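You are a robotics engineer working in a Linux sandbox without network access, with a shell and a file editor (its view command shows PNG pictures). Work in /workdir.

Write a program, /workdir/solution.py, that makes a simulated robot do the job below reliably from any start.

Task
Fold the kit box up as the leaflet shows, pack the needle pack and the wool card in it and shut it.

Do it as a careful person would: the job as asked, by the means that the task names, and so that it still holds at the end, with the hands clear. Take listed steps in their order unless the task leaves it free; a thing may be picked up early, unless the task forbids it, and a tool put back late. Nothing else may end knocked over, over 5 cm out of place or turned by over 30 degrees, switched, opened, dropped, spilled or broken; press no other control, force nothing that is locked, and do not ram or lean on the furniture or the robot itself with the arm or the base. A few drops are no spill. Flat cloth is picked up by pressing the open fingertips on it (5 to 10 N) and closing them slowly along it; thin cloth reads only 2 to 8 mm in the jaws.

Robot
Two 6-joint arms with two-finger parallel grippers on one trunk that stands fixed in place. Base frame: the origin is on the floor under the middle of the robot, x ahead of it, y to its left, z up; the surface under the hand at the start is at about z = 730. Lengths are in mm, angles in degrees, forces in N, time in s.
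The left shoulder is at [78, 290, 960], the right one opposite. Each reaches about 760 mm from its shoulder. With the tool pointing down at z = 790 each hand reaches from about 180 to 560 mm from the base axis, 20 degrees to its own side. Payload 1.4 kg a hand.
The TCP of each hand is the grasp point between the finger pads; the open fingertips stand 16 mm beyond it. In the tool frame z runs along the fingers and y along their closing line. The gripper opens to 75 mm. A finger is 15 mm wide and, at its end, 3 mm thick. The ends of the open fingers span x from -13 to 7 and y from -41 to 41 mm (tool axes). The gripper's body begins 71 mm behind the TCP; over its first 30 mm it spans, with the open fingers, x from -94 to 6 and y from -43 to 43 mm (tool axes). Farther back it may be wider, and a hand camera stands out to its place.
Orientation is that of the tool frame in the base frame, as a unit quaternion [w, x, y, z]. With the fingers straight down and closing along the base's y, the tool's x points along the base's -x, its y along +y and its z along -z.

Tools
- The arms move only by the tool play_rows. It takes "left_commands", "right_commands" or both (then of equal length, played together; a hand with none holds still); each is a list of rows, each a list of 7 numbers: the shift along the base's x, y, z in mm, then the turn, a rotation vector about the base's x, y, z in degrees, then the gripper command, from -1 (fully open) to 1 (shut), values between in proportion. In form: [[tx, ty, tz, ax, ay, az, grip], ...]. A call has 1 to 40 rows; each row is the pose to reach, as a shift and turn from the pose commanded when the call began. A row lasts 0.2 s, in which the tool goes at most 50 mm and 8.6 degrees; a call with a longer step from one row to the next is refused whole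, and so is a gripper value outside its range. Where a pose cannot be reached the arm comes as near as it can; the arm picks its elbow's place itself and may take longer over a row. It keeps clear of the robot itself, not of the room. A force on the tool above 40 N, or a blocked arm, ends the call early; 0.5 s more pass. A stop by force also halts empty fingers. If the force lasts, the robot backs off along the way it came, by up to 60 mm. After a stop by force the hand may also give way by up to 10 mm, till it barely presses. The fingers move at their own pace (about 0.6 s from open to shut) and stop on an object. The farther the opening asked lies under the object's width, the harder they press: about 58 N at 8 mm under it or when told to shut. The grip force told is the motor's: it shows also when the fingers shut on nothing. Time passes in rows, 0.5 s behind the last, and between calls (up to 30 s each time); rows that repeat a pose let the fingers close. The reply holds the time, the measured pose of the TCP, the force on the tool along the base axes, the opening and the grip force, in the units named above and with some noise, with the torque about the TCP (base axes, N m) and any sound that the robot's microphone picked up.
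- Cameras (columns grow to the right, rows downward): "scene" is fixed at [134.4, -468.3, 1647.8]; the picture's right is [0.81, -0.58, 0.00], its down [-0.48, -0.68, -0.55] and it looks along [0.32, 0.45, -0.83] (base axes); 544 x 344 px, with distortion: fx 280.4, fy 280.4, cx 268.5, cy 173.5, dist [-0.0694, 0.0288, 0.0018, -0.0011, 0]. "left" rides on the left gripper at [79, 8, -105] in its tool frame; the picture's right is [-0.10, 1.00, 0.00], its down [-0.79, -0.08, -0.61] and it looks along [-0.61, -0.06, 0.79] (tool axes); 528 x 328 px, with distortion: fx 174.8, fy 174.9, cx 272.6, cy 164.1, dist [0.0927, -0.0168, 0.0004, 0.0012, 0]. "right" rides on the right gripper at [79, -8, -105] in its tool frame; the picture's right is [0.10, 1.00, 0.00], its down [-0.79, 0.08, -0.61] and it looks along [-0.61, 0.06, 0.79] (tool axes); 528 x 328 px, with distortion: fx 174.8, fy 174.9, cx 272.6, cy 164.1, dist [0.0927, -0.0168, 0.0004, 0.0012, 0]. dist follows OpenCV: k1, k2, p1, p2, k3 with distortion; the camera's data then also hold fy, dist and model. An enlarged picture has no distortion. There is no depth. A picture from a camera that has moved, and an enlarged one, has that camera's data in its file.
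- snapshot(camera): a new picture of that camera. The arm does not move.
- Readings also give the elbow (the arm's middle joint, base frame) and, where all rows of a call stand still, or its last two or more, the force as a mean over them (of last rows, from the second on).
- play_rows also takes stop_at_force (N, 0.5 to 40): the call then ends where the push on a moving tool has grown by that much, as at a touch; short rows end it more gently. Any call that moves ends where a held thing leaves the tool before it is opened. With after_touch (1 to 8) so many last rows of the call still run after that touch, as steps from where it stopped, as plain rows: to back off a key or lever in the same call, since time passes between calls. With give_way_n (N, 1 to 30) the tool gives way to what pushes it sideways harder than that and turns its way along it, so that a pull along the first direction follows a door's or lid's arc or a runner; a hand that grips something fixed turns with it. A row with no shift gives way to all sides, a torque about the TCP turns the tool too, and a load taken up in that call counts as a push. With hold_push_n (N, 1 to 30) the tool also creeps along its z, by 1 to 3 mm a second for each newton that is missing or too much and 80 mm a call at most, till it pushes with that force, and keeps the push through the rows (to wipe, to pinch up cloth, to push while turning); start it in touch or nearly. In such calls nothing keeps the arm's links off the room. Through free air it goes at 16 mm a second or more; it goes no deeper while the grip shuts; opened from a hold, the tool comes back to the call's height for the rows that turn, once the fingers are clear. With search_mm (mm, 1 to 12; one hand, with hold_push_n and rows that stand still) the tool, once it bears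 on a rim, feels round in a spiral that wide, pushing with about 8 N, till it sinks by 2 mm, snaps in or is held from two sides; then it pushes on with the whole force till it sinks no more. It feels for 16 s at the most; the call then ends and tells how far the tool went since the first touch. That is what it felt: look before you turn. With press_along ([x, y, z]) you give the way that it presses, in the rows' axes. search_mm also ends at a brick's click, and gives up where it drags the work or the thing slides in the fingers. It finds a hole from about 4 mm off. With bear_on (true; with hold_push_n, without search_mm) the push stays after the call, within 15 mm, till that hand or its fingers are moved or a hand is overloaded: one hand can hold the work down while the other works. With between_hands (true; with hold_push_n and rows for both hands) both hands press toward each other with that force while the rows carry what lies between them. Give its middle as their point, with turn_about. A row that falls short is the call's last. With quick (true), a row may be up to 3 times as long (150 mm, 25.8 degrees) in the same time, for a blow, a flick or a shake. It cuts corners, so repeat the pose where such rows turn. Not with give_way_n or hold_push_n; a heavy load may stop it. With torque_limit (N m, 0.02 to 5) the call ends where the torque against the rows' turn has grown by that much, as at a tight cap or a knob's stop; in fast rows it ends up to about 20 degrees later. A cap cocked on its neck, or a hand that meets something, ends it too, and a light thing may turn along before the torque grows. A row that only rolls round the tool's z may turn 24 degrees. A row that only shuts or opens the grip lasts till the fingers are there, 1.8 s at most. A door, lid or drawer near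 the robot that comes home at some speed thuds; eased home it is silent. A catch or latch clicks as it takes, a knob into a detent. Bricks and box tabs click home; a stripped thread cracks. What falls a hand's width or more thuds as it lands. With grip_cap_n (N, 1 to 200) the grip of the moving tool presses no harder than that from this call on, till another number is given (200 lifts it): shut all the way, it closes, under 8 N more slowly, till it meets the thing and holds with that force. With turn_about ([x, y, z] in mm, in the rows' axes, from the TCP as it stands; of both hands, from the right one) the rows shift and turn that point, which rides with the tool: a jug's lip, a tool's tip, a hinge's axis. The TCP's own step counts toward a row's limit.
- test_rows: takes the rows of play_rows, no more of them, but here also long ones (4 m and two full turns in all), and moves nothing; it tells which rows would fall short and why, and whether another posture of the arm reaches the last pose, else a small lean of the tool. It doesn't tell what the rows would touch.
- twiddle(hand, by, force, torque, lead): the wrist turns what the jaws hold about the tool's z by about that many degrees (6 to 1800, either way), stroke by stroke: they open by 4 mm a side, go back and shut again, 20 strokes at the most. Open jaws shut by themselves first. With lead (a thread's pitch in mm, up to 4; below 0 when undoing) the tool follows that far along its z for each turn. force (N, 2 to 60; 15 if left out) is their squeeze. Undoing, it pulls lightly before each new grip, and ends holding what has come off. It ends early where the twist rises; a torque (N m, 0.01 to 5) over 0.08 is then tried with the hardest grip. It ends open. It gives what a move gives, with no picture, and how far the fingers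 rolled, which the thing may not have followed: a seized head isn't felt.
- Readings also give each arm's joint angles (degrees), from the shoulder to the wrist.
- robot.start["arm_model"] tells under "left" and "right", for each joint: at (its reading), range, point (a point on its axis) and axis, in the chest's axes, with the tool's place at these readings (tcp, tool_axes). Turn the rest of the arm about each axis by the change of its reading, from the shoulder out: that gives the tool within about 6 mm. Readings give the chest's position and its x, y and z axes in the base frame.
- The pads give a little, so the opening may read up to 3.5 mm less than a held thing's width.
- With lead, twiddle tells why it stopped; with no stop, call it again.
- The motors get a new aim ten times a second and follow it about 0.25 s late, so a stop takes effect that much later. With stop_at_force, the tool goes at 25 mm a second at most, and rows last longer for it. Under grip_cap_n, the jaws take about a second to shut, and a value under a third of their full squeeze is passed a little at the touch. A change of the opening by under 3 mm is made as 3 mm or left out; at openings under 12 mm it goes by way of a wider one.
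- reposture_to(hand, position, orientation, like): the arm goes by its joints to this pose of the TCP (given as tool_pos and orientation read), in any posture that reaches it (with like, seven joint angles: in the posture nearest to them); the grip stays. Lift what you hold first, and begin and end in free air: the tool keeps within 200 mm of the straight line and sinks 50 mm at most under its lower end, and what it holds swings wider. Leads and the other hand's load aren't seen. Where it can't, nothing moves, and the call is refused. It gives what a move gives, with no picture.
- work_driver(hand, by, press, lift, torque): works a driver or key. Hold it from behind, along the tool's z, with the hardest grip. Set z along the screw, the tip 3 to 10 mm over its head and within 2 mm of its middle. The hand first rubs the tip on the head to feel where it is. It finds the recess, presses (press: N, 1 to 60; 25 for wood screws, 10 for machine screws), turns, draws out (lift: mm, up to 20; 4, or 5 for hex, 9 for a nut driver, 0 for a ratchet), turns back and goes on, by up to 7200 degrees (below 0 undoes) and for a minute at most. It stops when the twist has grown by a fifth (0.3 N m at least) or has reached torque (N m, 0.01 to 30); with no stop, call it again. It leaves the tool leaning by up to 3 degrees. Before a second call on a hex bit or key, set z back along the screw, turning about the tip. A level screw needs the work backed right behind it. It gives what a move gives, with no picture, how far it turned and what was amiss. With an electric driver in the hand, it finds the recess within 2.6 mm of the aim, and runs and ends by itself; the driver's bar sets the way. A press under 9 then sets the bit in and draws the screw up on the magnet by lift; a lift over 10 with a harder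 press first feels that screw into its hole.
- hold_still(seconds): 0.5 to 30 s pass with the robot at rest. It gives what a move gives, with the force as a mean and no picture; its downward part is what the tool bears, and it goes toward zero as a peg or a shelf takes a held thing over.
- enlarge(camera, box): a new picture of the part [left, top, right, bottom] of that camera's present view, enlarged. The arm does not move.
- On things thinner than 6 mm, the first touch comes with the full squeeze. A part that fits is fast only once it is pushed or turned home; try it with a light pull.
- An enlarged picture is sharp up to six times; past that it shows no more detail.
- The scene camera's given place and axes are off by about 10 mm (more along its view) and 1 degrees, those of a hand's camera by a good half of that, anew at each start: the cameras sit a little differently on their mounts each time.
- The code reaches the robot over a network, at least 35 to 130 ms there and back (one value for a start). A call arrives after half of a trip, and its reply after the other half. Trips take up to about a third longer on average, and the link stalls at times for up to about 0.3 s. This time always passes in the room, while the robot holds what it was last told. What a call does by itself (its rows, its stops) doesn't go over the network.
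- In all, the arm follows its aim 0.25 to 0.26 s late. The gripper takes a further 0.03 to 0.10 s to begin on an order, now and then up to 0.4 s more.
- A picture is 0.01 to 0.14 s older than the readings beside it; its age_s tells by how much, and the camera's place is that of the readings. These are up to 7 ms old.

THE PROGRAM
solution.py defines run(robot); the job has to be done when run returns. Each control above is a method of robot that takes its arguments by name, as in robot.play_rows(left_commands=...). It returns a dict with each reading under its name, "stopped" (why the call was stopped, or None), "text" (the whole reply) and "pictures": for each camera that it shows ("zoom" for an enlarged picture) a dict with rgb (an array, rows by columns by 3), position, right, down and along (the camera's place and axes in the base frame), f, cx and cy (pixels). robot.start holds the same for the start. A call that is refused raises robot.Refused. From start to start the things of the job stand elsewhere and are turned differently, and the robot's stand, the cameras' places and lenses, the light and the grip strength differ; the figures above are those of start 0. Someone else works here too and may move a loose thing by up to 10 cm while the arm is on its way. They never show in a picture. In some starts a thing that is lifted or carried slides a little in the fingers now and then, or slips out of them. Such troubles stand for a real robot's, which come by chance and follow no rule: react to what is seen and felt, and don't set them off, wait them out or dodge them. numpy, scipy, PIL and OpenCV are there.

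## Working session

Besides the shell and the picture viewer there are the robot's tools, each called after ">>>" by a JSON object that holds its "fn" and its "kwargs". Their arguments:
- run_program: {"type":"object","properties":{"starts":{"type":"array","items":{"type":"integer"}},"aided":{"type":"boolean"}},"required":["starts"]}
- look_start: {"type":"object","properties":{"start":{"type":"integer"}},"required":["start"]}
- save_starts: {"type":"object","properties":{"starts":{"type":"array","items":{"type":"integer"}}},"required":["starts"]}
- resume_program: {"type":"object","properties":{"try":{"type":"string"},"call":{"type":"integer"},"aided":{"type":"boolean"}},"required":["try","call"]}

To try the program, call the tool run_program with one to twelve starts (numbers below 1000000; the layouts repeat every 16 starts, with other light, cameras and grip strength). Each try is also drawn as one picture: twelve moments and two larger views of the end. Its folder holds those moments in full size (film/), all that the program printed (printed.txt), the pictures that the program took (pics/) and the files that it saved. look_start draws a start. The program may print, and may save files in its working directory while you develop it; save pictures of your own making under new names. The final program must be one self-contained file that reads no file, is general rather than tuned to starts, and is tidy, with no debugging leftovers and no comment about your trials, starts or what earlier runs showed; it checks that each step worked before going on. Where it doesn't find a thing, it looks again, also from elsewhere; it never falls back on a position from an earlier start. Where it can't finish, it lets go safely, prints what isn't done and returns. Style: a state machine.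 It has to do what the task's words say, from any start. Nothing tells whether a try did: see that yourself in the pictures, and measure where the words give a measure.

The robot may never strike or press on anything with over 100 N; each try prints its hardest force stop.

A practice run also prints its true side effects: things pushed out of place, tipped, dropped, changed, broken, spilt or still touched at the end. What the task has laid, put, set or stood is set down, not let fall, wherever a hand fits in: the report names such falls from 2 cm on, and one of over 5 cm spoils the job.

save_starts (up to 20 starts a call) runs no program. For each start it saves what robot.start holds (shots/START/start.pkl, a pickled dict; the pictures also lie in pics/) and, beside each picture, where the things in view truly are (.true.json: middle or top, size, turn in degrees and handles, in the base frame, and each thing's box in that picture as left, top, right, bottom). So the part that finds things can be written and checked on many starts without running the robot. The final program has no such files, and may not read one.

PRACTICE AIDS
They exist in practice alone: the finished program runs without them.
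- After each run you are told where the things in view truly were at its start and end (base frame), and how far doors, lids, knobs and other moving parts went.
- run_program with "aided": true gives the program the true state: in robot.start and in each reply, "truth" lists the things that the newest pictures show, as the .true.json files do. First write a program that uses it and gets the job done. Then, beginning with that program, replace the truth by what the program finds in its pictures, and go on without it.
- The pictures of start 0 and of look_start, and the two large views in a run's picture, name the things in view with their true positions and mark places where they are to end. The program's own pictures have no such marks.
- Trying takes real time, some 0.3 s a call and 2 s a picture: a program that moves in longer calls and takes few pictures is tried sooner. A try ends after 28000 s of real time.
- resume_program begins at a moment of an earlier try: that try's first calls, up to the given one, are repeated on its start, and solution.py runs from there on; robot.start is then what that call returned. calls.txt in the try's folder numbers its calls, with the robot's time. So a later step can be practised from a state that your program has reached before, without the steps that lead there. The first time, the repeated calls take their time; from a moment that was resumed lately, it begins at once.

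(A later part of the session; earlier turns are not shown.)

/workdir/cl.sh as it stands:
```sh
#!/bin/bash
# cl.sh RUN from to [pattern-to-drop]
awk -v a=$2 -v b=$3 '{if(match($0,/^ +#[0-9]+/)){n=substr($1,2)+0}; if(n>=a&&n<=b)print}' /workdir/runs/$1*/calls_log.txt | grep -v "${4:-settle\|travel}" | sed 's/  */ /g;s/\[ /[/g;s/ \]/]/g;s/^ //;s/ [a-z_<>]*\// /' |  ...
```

```bash
cd /workdir; ./cl.sh 098_start67 817 858 | cut -c1-190 | sed 's/ g[0-9]* / /g'; ./cl.sh 098_start69 1 2000 | grep "raise_lid\|take_flap" | tail -9 | sed 's/ g[0-9]* / /g'; grep "rbe\|lbe" runs/098_start67/log.txt | grep see | cut -c1-150
```

```text
#822 press:1312 l[19.2 -14.1 -0.2] m[-4.2 4.1 3.2] w0.0 F12 L79 r[16.9 307.1 55.8] m[-1.9 -1.2 0.2] w29.4 F1 L6 | [417, 31] 176.0 t0 lf=26 wt=92
#826 take_flap:1486 l[19.4 -14.2 -0.3] m[-4.4 4.2 3.3] w0.0 F11 L79 r[11.8 297.4 12.1] m[3.2 -3.7 -0.9] w29.4 F2 L10 | [417, 31] 176.0 t0 lf=23 wt=92
#828 take_flap:1488 l[19.5 -14.2 -0.3] m[-4.5 4.2 3.3] w0.0 F10 L79 r[14.8 286.9 12.8] m[0.2 6.9 -1.6] w2.5 F4 L4 | [416, 31] 176.0 t0 lf=54 wt=92
#829 take_flap:1493 l[19.3 -15.2 -0.2] m[-4.3 5.2 3.2] w0.0 F11 L79 r[15.8 284.3 14.2] m[-0.8 -5.9 -0.] w2.3 F6 L10 | [417, 31] 175.0 t0 lf=56 wt=92
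#830 raise_lid:1608 l[19.7 -15.3 -0.2] m[-4.7 5.3 3.2] w0.0 F12 L78 | [416, 31] 174.0 t0 bw=50 l=43 lf=-4 wt=92
#831 raise_lid:1608 l[20. -15.1 -0.4] m[-5. 5.1 3.4] w0.0 F13 L78 | [416, 31] 174.0 t0 bw=70 l=39 lf=-21 wt=92
#832 raise_lid:1609 l[20. -15.1 -0.4] m[-5. 5.1 3.4] w0.0 F12 L78 | [416, 31] 174.0 t0 bw=71 l=39 lf=-21 wt=92
#833 raise_lid:1611 l[18.9 -14.6 -0.1] m[-3.9 4.6 3.1] w0.0 F9 L79 r[16.4 226.6 146.1] m[-1.4 2. -2.] w2.1 F5 L10 | [417, 31] 175.0 t0 bw=22 l=30 lf=5 wt=92
#834 let_go:1097 l[19.1 -15.6 -0.5] m[-4.1 5.6 3.5] w0.0 F10 L78 r[17.5 225.7 140.6] m[-2.5 2.9 3.4] w36.1 F0 L4 | [417, 31] 175.0 t0 bw=27 l=18 lf=3 wt=92
#835 let_go:1098 l[19.1 -15.6 -0.5] m[-4.1 5.6 3.5] w0.0 F10 L78 r[24.7 247.5 179.8] m[1.9 4.2 1.1] w36.1 F1 L5 | [417, 31] 175.0 t0 bw=28 l=18 lf=3 wt=92
#836 lift:1092 l[14.6 -11.3 72.8] m[0.4 1.3 0.2] w0.0 F2 L6 r[24.6 247.6 179.9] m[2. 4.1 1.] w36.1 F1 L5 | [417, 31] 175.0 t0 bw=28 l=18 lf=3 wt=92
raise_lid #817-836
see r (425,28,175) err[8.1 -2.6 -0.4] bw=32/28 lf=4/3 l=14/18 q0.86/430/2
STATE back_wall 842 1759.8
#847 press:1312 l[18.7 -14.8 0.1] m[-3.7 4.8 2.9] w0.0 F10 L77 r[15.7 249.6 183.7] m[-0.7 -0.5 0.9] w33.6 F0 L5 | [418, 31] 175.0 t0 bw=28 l=18 lf=3 wt=92
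#849 take_flap:1486 l[18.8 -14.9 -0.1] m[-3.8 4.9 3.1] w0.0 F11 L77 r[17. 236.3 147.5] m[-2. -1.7 -0.6] w33.6 F1 L7 | [418, 31] 175.0 t0 bw=28 l=18 lf=3 wt=92
#851 take_flap:1488 l[18.8 -15. -0.1] m[-3.8 5. 3.1] w0.0 F12 L77 r[14. 233.7 147.4] m[1. 0.9 -0.5] w2.7 F2 L1 | [418, 31] 175.0 t0 bw=30 l=17 lf=10 wt=92
#852 take_flap:1493 l[18.8 -15.1 -0.2] m[-3.8 5.1 3.2] w0.0 F12 L77 r[14.2 230.9 148.2] m[0.8 0.7 -0.8] w2.3 F3 L1 | [418, 31] 175.0 t0 bw=28 l=20 lf=8 wt=92
#853 raise_lid:1608 l[18.9 -15.2 -0.2] m[-3.9 5.2 3.2] w0.0 F13 L77 | [417, 31] 174.0 t0 bw=76 l=30 lf=-18 wt=92
#854 raise_lid:1609 l[19.1 -15.3 -0.2] m[-4.1 5.3 3.2] w0.0 F13 L77 | [417, 31] 173.0 t0 bw=76 l=30 lf=-18 wt=92
#855 raise_lid:1611 l[18.4 -14.5 0.4] m[-3.4 4.5 2.6] w0.0 F10 L78 r[15. 203. 174.3] m[0. 2.8 -2.8] w2.1 F3 L9 | [418, 30] 174.0 t0 bw=40 l=20 lf=-3 wt=92
#856 let_go:1097 l[18.9 -15. -0.1] m[-3.9 5. 3.1] w0.0 F10 L77 r[14.9 203.6 171.6] m[0.1 2.3 -0.1] w36.1 F1 L6 | [418, 30] 174.0 t0 bw=36 l=18 wt=92
#857 let_go:1098 l[18.9 -15. -0.1] m[-3.9 5. 3.1] w0.0 F10 L77 | [418, 30] 174.0 t0 bw=36 l=18 wt=92
#858 lift:1092 l[9.6 -10.4 73.5] m[5.4 0.4 -0.5] w0.0 F2 L6 | [418, 30] 174.0 t0 bw=36 l=18 wt=92
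raise_lid #842-858
#584 take_flap:1493 l[20.7 -149.9 22.2] m[-0.7 2.5 -2.3] w2.0 F4 L7 r[2. 47.9 -1.1] m[-2. -2.9 4.1] w0.0 F15 L78 | [404, 52] 177.0 t0 iw=46 wt=7
#739 take_flap:1486 l[17.1 -13.4 0.9] m[-2.1 3.4 2.1] w0.0 F9 L75 r[14.4 295.8 11.8] m[0.6 -1.6 -2.1] w29.9 F4 L5 | [403, 52] 177.0 t0 lf=25 wt=92
#742 take_flap:1488 l[17.3 -13.7 0.8] m[-2.3 3.7 2.2] w0.0 F10 L75 r[12.9 284.4 17.8] m[2.1 9.7 -8.1] w2.4 F10 L15 | [403, 53] 177.0 t0 lf=53 wt=92
#743 take_flap:1493 l[17.3 -13.8 0.8] m[-2.3 3.8 2.2] w0.0 F12 L75 r[12.6 281.5 20.] m[2.4 -0.8 -2.1] w2.0 F8 L4 | [403, 53] 177.0 t0 lf=57 wt=92
#744 raise_lid:1608 l[17.6 -13.5 0.6] m[-2.6 3.5 2.4] w0.0 F10 L75 | [403, 53] 177.0 t0 bw=71 l=14 lf=5 wt=92
#745 raise_lid:1608 l[17.6 -13.6 0.6] m[-2.6 3.6 2.4] w0.0 F10 L75 | [403, 53] 177.0 t0 bw=90 l=12 lf=-13 wt=92
#746 raise_lid:1609 l[17.7 -13.6 0.6] m[-2.7 3.6 2.4] w0.0 F10 L75 | [402, 53] 177.0 t0 bw=90 l=11 lf=-13 wt=92
#747 raise_lid:1611 l[17.7 -14.1 0.6] m[-2.7 4.1 2.4] w0.0 F10 L74 r[13.6 231.3 147.6] m[1.4 -0.4 0.1] w2.0 F3 L7 | [402, 53] 177.0 t0 bw=38 l=4 lf=17 wt=92
raise_lid #730-750
  see l (317,90,193) err[ 2.   1.  -0.2] ls=66/65 lfe=-1/0 lbe=-22/0 q0.75/197/2
  see l (354,88,182) err[ 1.2  1.4 -0.3] ls=90/88 lfe=-20/-18 lbe=-19/-18 q0.98/262/2
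  see l (491,72,173) err[ 6.  -0.2  0. ] rs=88/88 rfe=-22/-20 rbe=-21/-21 q0.87/319/2
  see r (419,24,176) err[ 4.3 -0.5 -1.1] lbe=95/95 rbe=90/88 ls=91/88 rs=87/88 q0.96/300/3
  see l (420,26,176) err[ 4.9  0.  -0.3] fw=88/89 ls=95/90 rs=88/90 lbe=99/95 rbe=90/88 q0.96/301/2
```

```bash
cd /workdir; grep -h -A1 "  raise_lid" runs/09[28]*/log.txt runs/085*/log.txt | grep see | sed 's/.*\] //' | cut -c1-40 | tr '\n' ';'; echo; grep -h "== back_wall" runs/09[28]*/log.txt | grep -o "lbe=[0-9]*\|rbe=[0-9]*" | tr '\n' ' '
```

```text
bw=42/40 lf=4/4 l=-2/0 q0.91/354/2;bw=43/41 lf=5/5 l=-2/0 q0.85/393/2;bw=42/40 lf=4/5 l=-1/0 q0.87/388/2;bw=41/38 lf=3/3 l=0/4 q0.91/415/2;bw=43/41 lf=7/7 l=-2/0 q0.87/470/2;bw=43/39 lf=10/7 l=-5/-0 q0.92/470/2;bw=42/41 lf=8/7 l=-2/0 q0.93/438/2;bw=41/40 lf=4/4 l=-1/0 q0.78/317/2;bw=41/39 lf=5/5 l=-0/3 q0.84/339/2;bw=42/39 lf=5/4 l=-3/2 q0.87/446/2;bw=37/37 lf=3/4 l=4/4 q0.92/460/2;bw=44/41 lf=3/3 l=-3/0 q0.83/315/2;bw=39/38 lf=7/8 l=-1/-0 q0.79/441/2;bw=41/40 lf=5/6 l=-1/0 q0.84/398/2;bw=40/39 lf=3/3 l=1/2 q0.95/325/2;bw=43/41 lf=10/9 l=-3/0 q0.87/426/2;bw=41/40 lf=4/3 l=-1/2 q0.85/381/2;bw=42/40 lf=8/9 l=-2/0 q0.89/412/2;bw=32/28 lf=4/3 l=14/18 q0.86/430/2;bw=41/36 lf=-3/-2 l=14/18 q0.85/408/2;bw=41/38 lf=3/4 l=-1/2 q0.89/437/2;bw=42/40 lf=7/6 l=-3/0 q0.90/426/2;bw=42/41 lf=7/8 l=-2/0 q0.87/450/2;bw=42/40 lf=5/6 l=-1/0 q0.87/367/2;
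lbe=90 rbe=91 lbe=91 rbe=91 lbe=91 rbe=91 lbe=89 rbe=91 lbe=91 rbe=90 lbe=91 rbe=92 lbe=91 rbe=91 lbe=91 rbe=91 lbe=91 rbe=91 lbe=91 rbe=91 lbe=91 rbe=91 lbe=92 rbe=91 lbe=92 rbe=91 lbe=91 rbe=91 lbe=91 rbe=91 lbe=91 rbe=91 lbe=91 rbe=91 lbe=91 rbe=91 lbe=95 rbe=88 lbe=91 rbe=92 lbe=91 rbe=91 lbe=91 rbe=90 lbe=92 rbe=91 
```

```bash
cd /workdir; for r in runs/09[28]*; do echo $(basename $r) $(grep "== back_wall" $r/log.txt | grep -o "lbe=[0-9]*\|rbe=[0-9]*\|ls=[0-9]*\|rs=[0-9]*") $(grep -A1 "  raise_lid" $r/log.txt | grep see | head -1| grep -o " l=[^ ]*") $(grep "raise_lid:" $r/calls_log.txt | head -2 | sed 's/.*t[0-9] //;s/ lf=.*//' | tr '\n' '|'); done; sed -n '/== ears/,/== front_wall/p' runs/098_start67/calls_log.txt | grep -v "settle\|travel\|STATE" | sed 's/  */ /g;s/\[ /[/g;s/ \]/]/g;s/^ //;s/ [a-z_<>]*\// /; s/ g[0-9]* / /g' | cut -c1-175 | head -32
```

```text
092_start40 lbe=90 ls=90 rbe=91 rs=90 l=-2/0 bw=72 l=12|bw=90 l=10|
092_start48 lbe=91 ls=89 rbe=91 rs=89 l=-2/0 bw=76 l=10|bw=90 l=11|
092_start49 lbe=91 ls=90 rbe=91 rs=90 l=-1/0 bw=72 l=11|bw=90 l=10|
092_start50 lbe=89 ls=90 rbe=91 rs=90 l=0/4 bw=70 l=16|bw=90 l=14|
092_start51 lbe=91 ls=90 rbe=90 rs=90 l=-2/0 bw=73 l=10|bw=90 l=9|
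092_start53 lbe=91 ls=89 rbe=92 rs=89 l=-5/-0 TROUBLE Trouble('the robot stopped a move') ['back_wall:1973', 'w:2130', 'raise_lid:1582', 'take_flap:1466', 'move:360', 'move_both:369', 'play:405']|bw=72 l=12|
092_start54 lbe=91 ls=89 rbe=91 rs=89 l=-2/0 bw=74 l=10|bw=90 l=9|
092_start57 lbe=91 ls=89 rbe=91 rs=89 l=-1/0 bw=72 l=12|bw=90 l=10|
092_start58 lbe=91 ls=90 rbe=91 rs=89 l=-0/3 bw=70 l=14|bw=90 l=12|
092_start61 lbe=91 ls=90 rbe=91 rs=89 l=-3/2 bw=70 l=15|bw=90 l=12|
092_start62
092_start63 lbe=91 ls=90 rbe=91 rs=89 l=4/4 bw=69 l=17|bw=88 l=15|
098_start44 lbe=92 ls=90 rbe=91 rs=89 l=-3/0 bw=74 l=11|bw=90 l=11|
098_start52 lbe=92 ls=90 rbe=91 rs=89 l=-1/-0 bw=68 l=13|bw=87 l=12|
098_start55 lbe=91 ls=90 rbe=91 rs=90 l=-1/0 TROUBLE Trouble('the robot stopped a move') ['back_wall:2001', 'w:2163', 'raise_lid:1606', 'take_flap:1493', 'move:360', 'move_both:369', 'play:405']|bw=73 l=10|
098_start56 lbe=91 ls=89 rbe=91 rs=90 l=1/2 bw=71 l=14|bw=90 l=12|
098_start59 lbe=91 ls=89 rbe=91 rs=89 l=-3/0 bw=72 l=10|bw=90 l=9|
098_start60 lbe=91 ls=90 rbe=91 rs=90 l=-1/2 bw=72 l=15 wt=91|bw=90 l=14|
098_start66 lbe=91 ls=90 rbe=91 rs=89 l=-2/0 bw=72 l=10|bw=89 l=10|
098_start67 lbe=95 ls=90 rbe=88 rs=90 l=14/18 bw=50 l=43|bw=70 l=39|
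098_start69 lbe=91 ls=89 rbe=92 rs=89 l=-1/2 bw=71 l=14|bw=90 l=12|
098_start71 lbe=91 ls=90 rbe=91 rs=90 l=-3/0 bw=71 l=11|bw=90 l=9|
098_start78 lbe=91 ls=90 rbe=90 rs=89 l=-2/0 bw=73 l=11|bw=90 l=10|
098_start79 lbe=92 ls=89 rbe=91 rs=89 l=-1/0 bw=73 l=11|bw=90 l=10|
== ears #537 t=1085.4 real=504 [485, 72] 173.0 t0 lbe=-18 lfe=-18 ls=87 rbe=-21 rfe=-20 rs=88
#540 press:1312 l[2.6 -131.6 0.6] m[-2.6 1.6 2.4] w0.0 F14 L58 | [485, 72] 173.0 t0 lbe=-18 lfe=-18 rbe=-21 rfe=-20
#542 press:1312 l[2.5 -131.5 0.5] m[-2.5 1.5 2.5] w0.0 F13 L58 r[3.2 229.6 -2.3] m[-3.2 0.4 5.3] w0.0 F12 L37 | [485, 72] 173.0 t0 lbe=-18 lfe=-18 rbe=-21 rfe=-20
#543 slide:1354 l[80.8 -69.5 -0.1] m[10. 8.2 3.1] w0.0 F14 L80 r[57.5 289.4 -2.7] m[5.5 8.2 5.7] w0.0 F15 L60 | [422, 29] 176.0 t0 lbe=-18 lfe=-18 rbe=-21 rfe=-20
#544 slide:1363 l[85.7 -65.8 -0.2] m[5.1 4.5 3.2] w0.0 F14 L83 r[62.8 293.7 -2.9] m[0.2 3.9 5.9] w0.0 F15 L63 | [417, 25] 176.0 t0 lbe=-18 lfe=-18 rbe=-21 rfe=-20
#545 slide:1363 l[88.2 -63.9 -0.3] m[2.6 2.6 3.3] w0.0 F16 L86 r[65. 295.8 -3.1] m[-2. 1.8 6.1] w0.0 F14 L63 | [414, 24] 176.0 t0 lbe=-18 lfe=-18 rbe=-21 rfe=-20
#546 slide:1366 l[87.9 -65.1 35.2] m[-1. 1.8 1.6] w0.0 F2 L10 r[64.2 295.7 30.5] m[0.8 0.3 2.4] w0.0 F3 L9 | [414, 24] 176.0 t0 lbe=-18 lfe=-18 rbe=-21 rfe=-20
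slide to (412,20,177)
see r (422,25,176) err[8.1 1.3 0.2] q0.93/134/1
#557 press:1312 l[2.9 -142. 0.6] m[-2.9 2. 2.4] w0.0 F9 L42 r[-101.3 119.7 56.9] m[-0.8 -1.8 2.8] w39.7 F1 L3 | [414, 24] 176.0 t0 lbe=-18 lfe=-18 rbe=-21 rfe=-20
#559 fold_ear:1462 l[2.9 -142. 0.6] m[-2.9 2. 2.4] w0.0 F9 L42 r[-101.9 120. 32.8] m[-0.2 -2.1 0.9] w39.7 F2 L7 | [414, 24] 176.0 t0 lbe=-18 lfe=-18 rbe=-21 rfe=-20
#560 fold_ear:1463 l[2.9 -142. 0.5] m[-2.9 2. 2.5] w0.0 F9 L42 r[-102. 119.9 32.8] m[-0.1 -2. 0.9] w11.8 F1 L7 | [414, 24] 176.0 t0 lbe=-18 lfe=-18 rbe=-21 rfe=-20
#561 fold_ear:1464 l[2.9 -142. 0.5] m[-2.9 2. 2.5] w0.0 F9 L42 r[-101.3 120. 32.8] m[-0.8 -2. 0.9] w2.1 F3 L7 | [414, 24] 176.0 t0 lbe=-13 lfe=-18 rbe=-21 rfe=-20
#562 fold_ear:1465 l[2.9 -141.9 0.5] m[-2.9 1.9 2.5] w0.0 F10 L42 r[-38.3 71.5 36.4] m[-2. -0.2 -1.6] w2.1 F1 L4 | [414, 24] 176.0 t0 lbe=98 lfe=-18 rbe=-21 rfe=-20
#563 fold_ear:1465 l[2.9 -141.9 0.5] m[-2.9 1.9 2.5] w0.0 F10 L42 r[-67.3 30.4 34.8] m[-1.4 -0.3 -0.4] w2.1 F1 L4 | [414, 24] 176.0 t0 lbe=162 lfe=-18 rbe=-21 rfe=-20
#564 fold_ear:1466 l[2.9 -141.9 0.5] m[-2.9 1.9 2.5] w0.0 F10 L42 r[-67.3 30.5 34.6] m[-1.4 -0.3 -0.2] w2.1 F1 L4 | [414, 24] 176.0 t0 lbe=163 lfe=-18 rbe=-21 rfe=-20
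#565 fold_ear:1468 l[2.9 -141.9 0.5] m[-2.9 1.9 2.5] w0.0 F9 L42 r[-39.2 66.8 34.9] m[-1.4 -0.3 -0.1] w2.1 F2 L4 | [414, 24] 176.0 t0 lbe=105 lfe=-18 rbe=-20 rfe=-20
#566 let_go:1097 l[2.9 -141.9 0.5] m[-2.9 1.9 2.5] w0.0 F10 L42 r[-39.5 66.6 34.9] m[-1.1 -0.1 -0.1] w20.2 F2 L3 | [414, 24] 176.0 t0 lbe=96 lfe=-18 rbe=-20 rfe=-20
#567 let_go:1098 l[2.9 -141.9 0.5] m[-2.9 1.9 2.5] w0.0 F9 L42 r[-38.1 66.7 64.] m[-3.1 -0.2 5.8] w20.2 F2 L14 | [414, 24] 176.0 t0 lbe=95 lfe=-18 rbe=-20 rfe=-20
fold_ear #557-567
#571 fold_ear:1462 l[2.8 -142.1 0.5] m[-2.8 2.1 2.5] w0.0 F9 L42 r[87.3 118.1 34.7] m[0.3 0.8 -0.7] w75.0 F1 L6 | [414, 24] 176.0 t0 lbe=95 lfe=-18 rbe=-20 rfe=-20
#572 fold_ear:1463 l[2.8 -142.1 0.5] m[-2.8 2.1 2.5] w0.0 F9 L42 r[77.4 116.3 33.5] m[-4. -2.3 0.9] w59.0 F2 L5 | [414, 24] 176.0 t0 lbe=95 lfe=-18 rbe=-8 rfe=-20
#573 fold_ear:1464 l[2.8 -142. 0.5] m[-2.8 2. 2.5] w0.0 F10 L42 r[80.1 119.9 33.5] m[-6.8 -5.9 0.9] w2.1 F3 L9 | [415, 24] 177.0 t0 lbe=95 lfe=-18 rbe=14 rfe=-20
#574 fold_ear:1465 l[2.8 -142.2 0.5] m[-2.8 2.2 2.5] w0.0 F9 L42 r[42.1 67.3 37.8] m[4.4 -6.1 -2.4] w2.1 F4 L9 | [415, 24] 177.0 t1 lbe=95 lfe=-18 rbe=100 rfe=-20
#575 fold_ear:1465 l[2.9 -142.2 0.5] m[-2.9 2.2 2.5] w0.0 F9 L42 r[63. 32.3 37.5] m[7.8 1.5 -3.] w2.1 F4 L7 | [415, 24] 177.0 t1 lbe=95 lfe=-18 rbe=150 rfe=-20
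#576 fold_ear:1466 l[2.9 -142.2 0.5] m[-2.9 2.2 2.5] w0.0 F10 L42 r[63.5 32.2 37.5] m[7.3 1.6 -3.] w1.9 F2 L7 | [415, 24] 177.0 t1 lbe=95 lfe=-18 rbe=151 rfe=-20
#577 fold_ear:1468 l[2.9 -142.2 0.5] m[-2.9 2.2 2.5] w0.0 F10 L42 r[43.3 77.1 36.9] m[1.3 -5.7 -1.5] w2.1 F3 L6 | [414, 24] 177.0 t0 lbe=95 lfe=-18 rbe=88 rfe=-20
#578 let_go:1097 l[2.9 -142.2 0.5] m[-2.9 2.2 2.5] w0.0 F10 L42 r[42.9 74.4 36.8] m[1.8 -3.1 -1.4] w19.9 F2 L4 | [414, 24] 177.0 t0 lbe=95 lfe=-18 rbe=88 rfe=-20
#579 let_go:1098 l[2.9 -142.2 0.5] m[-2.9 2.2 2.5] w0.0 F10 L42 r[44.5 74.7 68.] m[1.3 -3.3 2.4] w19.9 F1 L12 | [414, 24] 177.0 t0 lbe=95 lfe=-18 rbe=88 rfe=-20
fold_ear #567-579
#580 lift:1092 l[-2.3 -140.5 45.9] m[2.3 0.5 -2.9] w0.0 F1 L6 r[44.3 74.5 68.1] m[1.5 -3.1 2.3] w19.9 F1 L12 | [415, 24] 177.0 t0 lbe=95 lfe=-18 rbe=88 rfe=-20
see r (419,24,176) err[4.3 -0.5 -1.1] lbe=95/95 rbe=90/88 ls=91/88 rs=87/88 q0.96/300/3
```

```bash
cd /workdir; ls; wc -l src/*; cat go.sh; cat src/a_geom.py src/b_arm.py
```

```text
__pycache__
cal.pkl
cal2.pkl
cl.sh
dev
ed.py
geo.py
go.sh
last.sh
lg.sh
lk.sh
log.txt
mk.sh
mock.py
mont.py
old
pics
rs.sh
runs
shots
sm.py
solution.py
src
src_v1
src_v2
start0
t.py
t10.py
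t11.py
t12.py
t13.py
t14.py
t15.py
t16.py
t2.py
t20.py
t21.py
t22.py
t23.py
t24.py
t25.py
t26.py
t27.py
t28.py
t29.py
t3.py
t30.py
t31.py
t32.py
t33.py
t34.py
t35.py
t36.py
t37.py
t38.py
t39.py
t4.py
t40.py
t41.py
t5.py
t6.py
t7.py
t8.py
t9.py
v
   193 src/a_geom.py
   233 src/b_arm.py
   181 src/c_box.py
   377 src/d_see.py
   118 src/dev.py
   191 src/e_move.py
   493 src/f_fold.py
   448 src/g_job.py
  2234 total
#!/bin/bash
# go.sh [extra python line]: build the dev program
cd /workdir; cat src/[a-g]_*.py src/dev.py > solution.py; echo "$1" >> solution.py; python3 -m py_compile solution.py
"""Fold the kit box, pack the needle pack and the wool card in it, and shut it.

The hand cameras are first calibrated on the flat blank. From then on a hinged model of the box is laid into their
pictures after every fold, and a state machine picks the next step from the measured crease angles. The joints are
soft, so forces are exerted by commanding the arm beyond its aim by what the joints give.
"""
import copy
import re
from collections import Counter, namedtuple
from functools import cached_property
from itertools import product

import cv2
import numpy as np
from scipy.linalg import block_diag
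from scipy.ndimage import map_coordinates
from scipy.optimize import least_squares
from scipy.spatial.distance import cdist
from scipy.spatial.transform import Rotation

X, Y, Z = np.eye(3)
TABLE = 730.0
HANDS = ("left", "right")


class Trouble(Exception):
    """A step cannot be done or has not worked."""


# ---------------------------------------------------------------- geometry

def vec(*values):
    return np.array(values, float)


def unit(v):
    return np.asarray(v, float) / np.linalg.norm(v)


def turn(rotvec):
    """Rotation matrix of a rotation vector in degrees."""
    x, y, z = np.radians(rotvec)
    angle = np.sqrt(x * x + y * y + z * z)
    if angle < 1e-12:
        return np.eye(3)
    k = np.array([[0, -z, y], [z, 0, -x], [-y, x, 0]]) / angle
    return np.eye(3) + np.sin(angle) * k + (1 - np.cos(angle)) * k @ k


def rotvec(R):
    return np.degrees(Rotation.from_matrix(R).as_rotvec())


def tool_axes(along, camera_side):
    """Tool orientation with the fingers along one direction and the camera's side toward another."""
    z = unit(along)
    x = unit(camera_side - z * (camera_side @ z))
    return np.column_stack([x, np.cross(z, x), z])


def cosd(angle):
    return np.cos(np.radians(angle))


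def sind(angle):
    return np.sin(np.radians(angle))


def asind(value):
    return np.degrees(np.arcsin(np.clip(value, -1, 1)))


def heading(angle):
    return vec(np.cos(np.radians(angle)), np.sin(np.radians(angle)), 0)


def bearing(v):
    return np.degrees(np.arctan2(v[1], v[0]))


def wrapped(angle):
    return (angle + 180) % 360 - 180


# ---------------------------------------------------------------- arm kinematics

JOINT_RANGE = vec([-148, 173], [-88, 118], [2, 175], [-88, 88], [2, 178], [-118, 118])
UPPER_ARM, FOREARM, FOREARM_BEND, WRIST_LINK = 264.0, 252.24, 13.76, 73.5
WRIST_IN_TOOL = vec(-44, 0, -166.5)
STIFFNESS = vec(70, 68, 68, 9.6, 9.6, 9.6)          # N m per radian
FRICTION_LAG = vec(0.15, 0.65, 0.55, 0.4, 0.38, 0.35)  # degrees
BASE_PLAY = 0.13                                   # degrees, in the first joint


def other(hand):
    return HANDS[1 - HANDS.index(hand)]


def arm_foot(hand):
    return vec(60, 300 if hand == "left" else -300, 960)


def joint_room(q):
    return min(np.min(q - JOINT_RANGE[:, 0]), np.min(JOINT_RANGE[:, 1] - q))


def forward(hand, q):
    """Tool pose and the points shoulder, elbow, first and second wrist joint."""
    sign = -1 if hand == "left" else 1
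    out = heading(sign * q[0])

    def link(angle):
        return out * np.sin(np.radians(angle)) + Z * np.cos(np.radians(angle))

    pitch = q[1] + q[2] + q[3]
    shoulder = arm_foot(hand) + 20 * out
    elbow = shoulder + UPPER_ARM * link(q[1])
    wrist = elbow + FOREARM * link(q[1] + q[2] - FOREARM_BEND)
    centre = wrist + WRIST_LINK * link(pitch)
    axis = link(pitch - 90)
    R = np.column_stack([-axis, vec(-out[1], out[0], 0), link(pitch)])
    R = turn(axis * sign * (90 - q[4])) @ R @ turn(Z * sign * q[5])
    return centre - R @ WRIST_IN_TOOL, R, (shoulder, elbow, wrist, centre)


def inverse(hand, p, R):
    """Joint angles for a tool pose, and the room left to the nearest limit (degrees or mm)."""
    sign = -1 if hand == "left" else 1
    centre = p + R @ WRIST_IN_TOOL - arm_foot(hand)
    swing = bearing(centre)
    out = heading(swing)

    def link(angle):
        return out * np.sin(np.radians(angle)) + Z * np.cos(np.radians(angle))

    z = R[:, 2]
    pitch = np.degrees(np.arctan2(z @ out, z[2])) % 360
    wrist = centre - WRIST_LINK * link(pitch) - 20 * out
    reach = np.linalg.norm(wrist)
    bend = np.arccos(np.clip((reach ** 2 - UPPER_ARM ** 2 - FOREARM ** 2) / (2 * UPPER_ARM * FOREARM), -1, 1))
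    q2 = np.degrees(np.arctan2(wrist @ out, wrist[2])
                    - np.arctan2(FOREARM * np.sin(bend), UPPER_ARM + FOREARM * np.cos(bend)))
    q3 = np.degrees(bend) + FOREARM_BEND
    axis = link(pitch - 90)
    side = np.degrees(np.arctan2(np.cross(link(pitch), z) @ axis, link(pitch) @ z))
    roll = (turn(axis * side) @ np.column_stack([-axis, vec(-out[1], out[0], 0), link(pitch)])).T @ R
    q = vec(sign * swing, q2, q3, pitch - q2 - q3, 90 - sign * side,
            sign * np.degrees(np.arctan2(roll[1, 0], roll[0, 0])))
    return q, min(joint_room(q), UPPER_ARM + FOREARM - reach)


def give(hand, q, point, force):
    """How far the joints give (degrees) when a point of the tool exerts a force."""
    sign = -1 if hand == "left" else 1
    p, R, (shoulder, elbow, wrist, centre) = forward(hand, q)
    level = heading(sign * q[0] + 90)
    axes = vec(sign * Z, level, level, level, sign * np.cross(level, unit(centre - wrist)), sign * R[:, 2])
    levers = p + R @ point - vec(arm_foot(hand), shoulder, elbow, wrist, centre, centre)
    return np.degrees((axes * np.cross(levers, force)).sum(1) / 1000 / STIFFNESS)


HAND_CAMERA = vec(79, 0, -105)
FINGER_BALLS = vec((0, 2, 10, 7), (-10, 4, -12, 16), (-14, 10, -48, 22), (-50, 10, -48, 22), (-72, 3, -60, 24))
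PALM_BALLS = vec((-18, 25, -86, 30), (-18, -25, -86, 30), (-70, 25, -86, 32), (-70, -25, -86, 32),
                 (-44, 0, -125, 38), (*HAND_CAMERA, 25), (40, 0, -100, 12))


def cover(p, R, points, width):
    """Balls (x, y, z, radius) that cover a hand and, with the last five, its wrist and forearm."""
    finger = FINGER_BALLS + (0, width / 2, 0, 0)
    balls = np.vstack([finger, finger * (1, -1, 1, 1), PALM_BALLS])
    balls[:, :3] = p + balls[:, :3] @ R.T
    _, elbow, wrist, centre = points
    return np.vstack([balls, (*centre, 70), (*wrist, 68), *[(*(wrist + (elbow - wrist) * t), 50) for t in (0.3, 0.6, 1)]])


def bulk(hand, aim):
    return cover(aim.tcp, aim.R, forward(hand, inverse(hand, aim.tcp, aim.R)[0])[2], aim.width)


def gap(one, two):
    return np.min(cdist(one[:, :3], two[:, :3]) - one[:, 3:] - two[:, 3])


def trunk_gap(hand, balls):
    """How far an arm keeps from the trunk's beam and from its own shoulder."""
    beam = np.hypot(np.maximum(balls[:, 0] - 165, 0), np.maximum(abs(balls[:, 2] - 815) - 27, 0))
    return min(np.min(beam - np.minimum(balls[:, 3], 48)), gap(balls[:-5], vec((*(arm_foot(hand) - 15 * Z), 68))))


def read_pose(reply, hand):
    w, x, y, z = reply[hand + "_orientation"]
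    return vec(*reply[hand + "_tool_pos"]), Rotation.from_quat([x, y, z, w]).as_matrix()


# ---------------------------------------------------------------- motion

TIP = vec(0, 0, 16)
OPEN = 75.0
LAG_ALLOWED, LAG_PER_NEWTON = 44.0, 4.0


class Aim:
    """A true pose for one point of the tool, an opening, and a force to exert with that point."""

    def __init__(self, place, R, width=None, point=TIP, force=(0, 0, 0)):
        self.place, self.R, self.width = np.asarray(place, float), R, width
        self.point, self.force = np.asarray(point, float), np.asarray(force, float)

    @property
    def tcp(self):
        return self.place - self.R @ self.point

    def but(self, shift=(0, 0, 0), **changes):
        new = Aim(**{**vars(self), **changes})
        new.place = new.place + shift
        return new

    def about(self, point):
        return self.but(place=self.tcp + self.R @ point, point=point)

    def steps_to(self, goal, stride, swing):
        start = self.about(goal.point)
        rotation = rotvec(goal.R @ start.R.T)
        count = int(np.ceil(max(np.linalg.norm(goal.place - start.place) / stride, np.linalg.norm(rotation) / swing,
                                np.linalg.norm(goal.force - start.force) / 5, 1e-6)))
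        width = start.width if goal.width is None else goal.width
        return [Aim(start.place + (goal.place - start.place) * t, turn(rotation * t) @ start.R, width, goal.point,
                    start.force + (goal.force - start.force) * t) for t in np.arange(1, count + 1) / count]


class Arm:
    """One arm: how its readings relate to the truth, and what it was last told."""

    def __init__(self, hand, reply):
        self.hand = hand
        self.errors = np.zeros(18)   # joint zeros, the foot's shift and turn, the camera's shift and turn
        self.command = read_pose(reply, hand)
        self.q = inverse(hand, *self.command)[0]
        self.play = 0.0
        self.drift = np.zeros(6)
        self.trim = np.zeros(6)
        self.unsure = False          # after a stop, the commanded pose is known only roughly
        self.read(reply)
        self.aim = Aim(*self.pose(), self.width, np.zeros(3))

    def read(self, reply):
        self.reading = read_pose(reply, self.hand)
        q = inverse(self.hand, *self.reading)[0]
        self.play = np.clip(self.play + (q[0] - self.q[0]) / BASE_PLAY, -1, 1)
        self.q, self.width = q, float(reply[self.hand + "_width"])

    def true_pose(self, q, play, errors):
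        p, R, _ = forward(self.hand, q + errors[:6] - BASE_PLAY * play * np.eye(6)[0])
        foot, tilt = arm_foot(self.hand), turn(errors[9:12])
        return foot + errors[6:9] + tilt @ (p - foot), tilt @ R

    def pose(self):
        return self.true_pose(self.q, self.play, self.errors)

    def place(self, point=TIP):
        p, R = self.pose()
        return p + R @ point

    def joints(self, aim):
        foot, tilt = arm_foot(self.hand), turn(self.errors[9:12])
        q, room = inverse(self.hand, foot + tilt.T @ (aim.tcp - foot - self.errors[6:9]), tilt.T @ aim.R)
        q = q - self.errors[:6]
        return q, min(room, joint_room(q))

    def room(self, aims):
        """How far these aims are from the limits of the joints and from the trunk, also as commanded."""
        least = np.inf
        for aim in aims:
            q, room = self.joints(aim)
            if room < 0:
                return room
            if aim.force.any():
                q = q + give(self.hand, q, aim.point, self.bearable(aim))
            least = min(least, room, joint_room(q), trunk_gap(self.hand, cover(*forward(self.hand, q), aim.width)))
        return least

    def aim_at(self, q, width):
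        return Aim(*self.true_pose(q, 0, self.errors), width, np.zeros(3)).about(TIP)

    def reachable(self, aim):
        """The aim, or one near it that is within the limits of the joints and off the trunk."""
        for _ in range(12):
            q, room = self.joints(aim)
            if room < 3:
                q[2] = max(q[2], FOREARM_BEND + 14)
                q = np.clip(q, JOINT_RANGE[:, 0] + 3, JOINT_RANGE[:, 1] - 3)
                aim = self.aim_at(q, aim.width)
            if trunk_gap(self.hand, cover(*forward(self.hand, q), aim.width)) > 16:
                break
            aim = aim.but(8 * X + 5 * Z)
        return aim

    def bearable(self, aim):
        """As much of an aim's force as the arm exerts before its lag makes it count as blocked."""
        q = self.joints(aim)[0]
        beyond = forward(self.hand, q + give(self.hand, q, aim.point, aim.force))[0] - forward(self.hand, q)[0]
        excess = np.linalg.norm(beyond) - LAG_PER_NEWTON * np.linalg.norm(aim.force)
        return aim.force * LAG_ALLOWED / max(LAG_ALLOWED, excess)

    def rest(self):
        """Take the measured pose as the aim."""
        self.aim = Aim(*self.pose(), self.aim.width, np.zeros(3))
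        self.trim[:] = self.drift[:] = 0

    def regain(self):
        """In free air, tell the commanded pose from the reading."""
        self.command, self.unsure = forward(self.hand, self.q + FRICTION_LAG * self.drift)[:2], False

    def path(self, aims, stride=30, swing=6):
        steps = [self.aim]
        for aim in aims:
            steps += steps[-1].steps_to(aim, stride, swing)
        return steps[1:]

    def order(self, aim):
        """The pose to command so that friction and the soft joints leave the tool at the aim."""
        q = self.joints(aim)[0]
        self.drift = np.clip(self.drift + (q - self.joints(self.aim)[0]) / 0.15, -1, 1)
        self.aim = aim
        lead = FRICTION_LAG * self.drift + self.trim
        lead[0] += BASE_PLAY * self.drift[0]
        if aim.force.any():
            lead += give(self.hand, q, aim.point, self.bearable(aim))
        return forward(self.hand, q + lead)[:2]

    def miss(self):
        p, R = self.pose()
        return self.aim.place - p - R @ self.aim.point, rotvec(self.aim.R @ R.T)

    def correct(self):
        lag = self.joints(self.aim)[0] - self.q
        lag[0] += BASE_PLAY * self.play
        off = abs(lag) > vec(0.07, 0.08, 0.1, 0.2, 0.2, 0.3)
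        self.drift[off] = np.sign(lag[off])
        self.trim[off] = np.clip(self.trim + lag, -2.5, 2.5)[off]


class Body:
    """Both arms, moved along true poses."""

    def __init__(self, robot):
        self.robot = robot
        self.arms = {hand: Arm(hand, robot.start) for hand in HANDS}
        self.carrying = []   # balls, in the tool frame, that cover what a hand carries
        self.clicks = 0

    def take(self, reply):
        self.clicks += sum(line.count("click") for line in reply["text"].splitlines() if line.startswith("heard"))
        for arm in self.arms.values():
            arm.read(reply)
        return reply

    def move(self, hand, *aims, **options):
        self.move_both({hand: aims}, **options)

    def move_both(self, aims, stride=30, swing=6, **options):
        paths = {hand: self.arms[hand].path(way, stride, swing) for hand, way in aims.items()}
        for hand, path in paths.items():
            if min(self.arms[hand].joints(aim)[1] for aim in path) < -2:
                raise Trouble(f"the {hand} hand cannot reach a pose that it needs")
        count = max(map(len, paths.values()))
        for first in range(0, count, 20):
            self.play({hand: [path[min(i, len(path) - 1)] for i in range(first, min(first + 20, count))]
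                       for hand, path in paths.items()}, options)

    def play(self, paths, options):
        """One call of rows. Card that slips from between the jaws is no reason to stop."""
        arms = [self.arms[hand] for hand in paths]
        poses, steps_done = [[arm.command for arm in arms]], []
        rows = {arm.hand + "_commands": [] for arm in arms}
        for index, aims in enumerate(zip(*paths.values())):
            goals = [arm.order(aim) for arm, aim in zip(arms, aims)]
            steps = [(p - p0, rotvec(R @ R0.T)) for (p0, R0), (p, R) in zip(poses[-1], goals)]
            parts = 1 + int(max(max(np.linalg.norm(d) / 48, np.linalg.norm(r) / 8.4) for d, r in steps))
            for t in np.arange(1, parts + 1) / parts:
                steps_done.append(index)
                for arm, (p0, R0), (d, r) in zip(arms, poses[-1], steps):
                    row = [*(p0 + d * t - arm.command[0]), *rotvec(turn(r * t) @ R0 @ arm.command[1].T),
                           np.clip(1 - 2 * arm.aim.width / OPEN, -1, 1)]
                    rows[arm.hand + "_commands"].append([float(v) for v in row])
            poses.append(goals)
        reply = self.take(self.robot.play_rows(**rows, **options))
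        stopped, short = reply["stopped"], re.findall(r"short by ([\d.]+) mm", reply["text"])
        for arm, goal in zip(arms, poses[-1]):
            arm.command = goal
            arm.unsure |= bool(short)
        if stopped:
            for arm in self.arms.values():
                arm.command, arm.unsure = arm.reading, True
            if "left the tool" in stopped and not self.carrying:
                row = re.search(r"row (\d+)", stopped)
                first = steps_done[min(int(row.group(1)), len(steps_done)) - 1] if row else -1
                rest = {hand: path[first:] for hand, path in paths.items()}
                count = len(rest[arms[0].hand])
                return self.play({hand: rest.get(hand, [arm.aim] * count) for hand, arm in self.arms.items()
                                  if hand in rest or arm.aim.force.any()}, options)
            for arm in self.arms.values():
                arm.rest()
            raise Trouble("the robot stopped a move")
        if max(map(float, short), default=0) > 20:
            raise Trouble("a move fell short")

    def settle(self, *hands, within=1.0):
        """Work off what the tool trails its aim by, in free air."""
        for _ in range(4):
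            late = [self.arms[hand] for hand in hands
                    if any(np.linalg.norm(m) > within * k for m, k in zip(self.arms[hand].miss(), (1, 0.8)))]
            if not late:
                return
            for arm in late:
                arm.correct()
            self.play({arm.hand: [arm.aim] for arm in late}, {})

    def grip(self, hand, width, cap=None):
        options = {} if cap is None else {"grip_cap_n": cap}
        self.move(hand, self.arms[hand].aim.but(width=width), **options)
        return self.arms[hand].width

    def wait(self, seconds):
        self.take(self.robot.hold_still(seconds=seconds))
```

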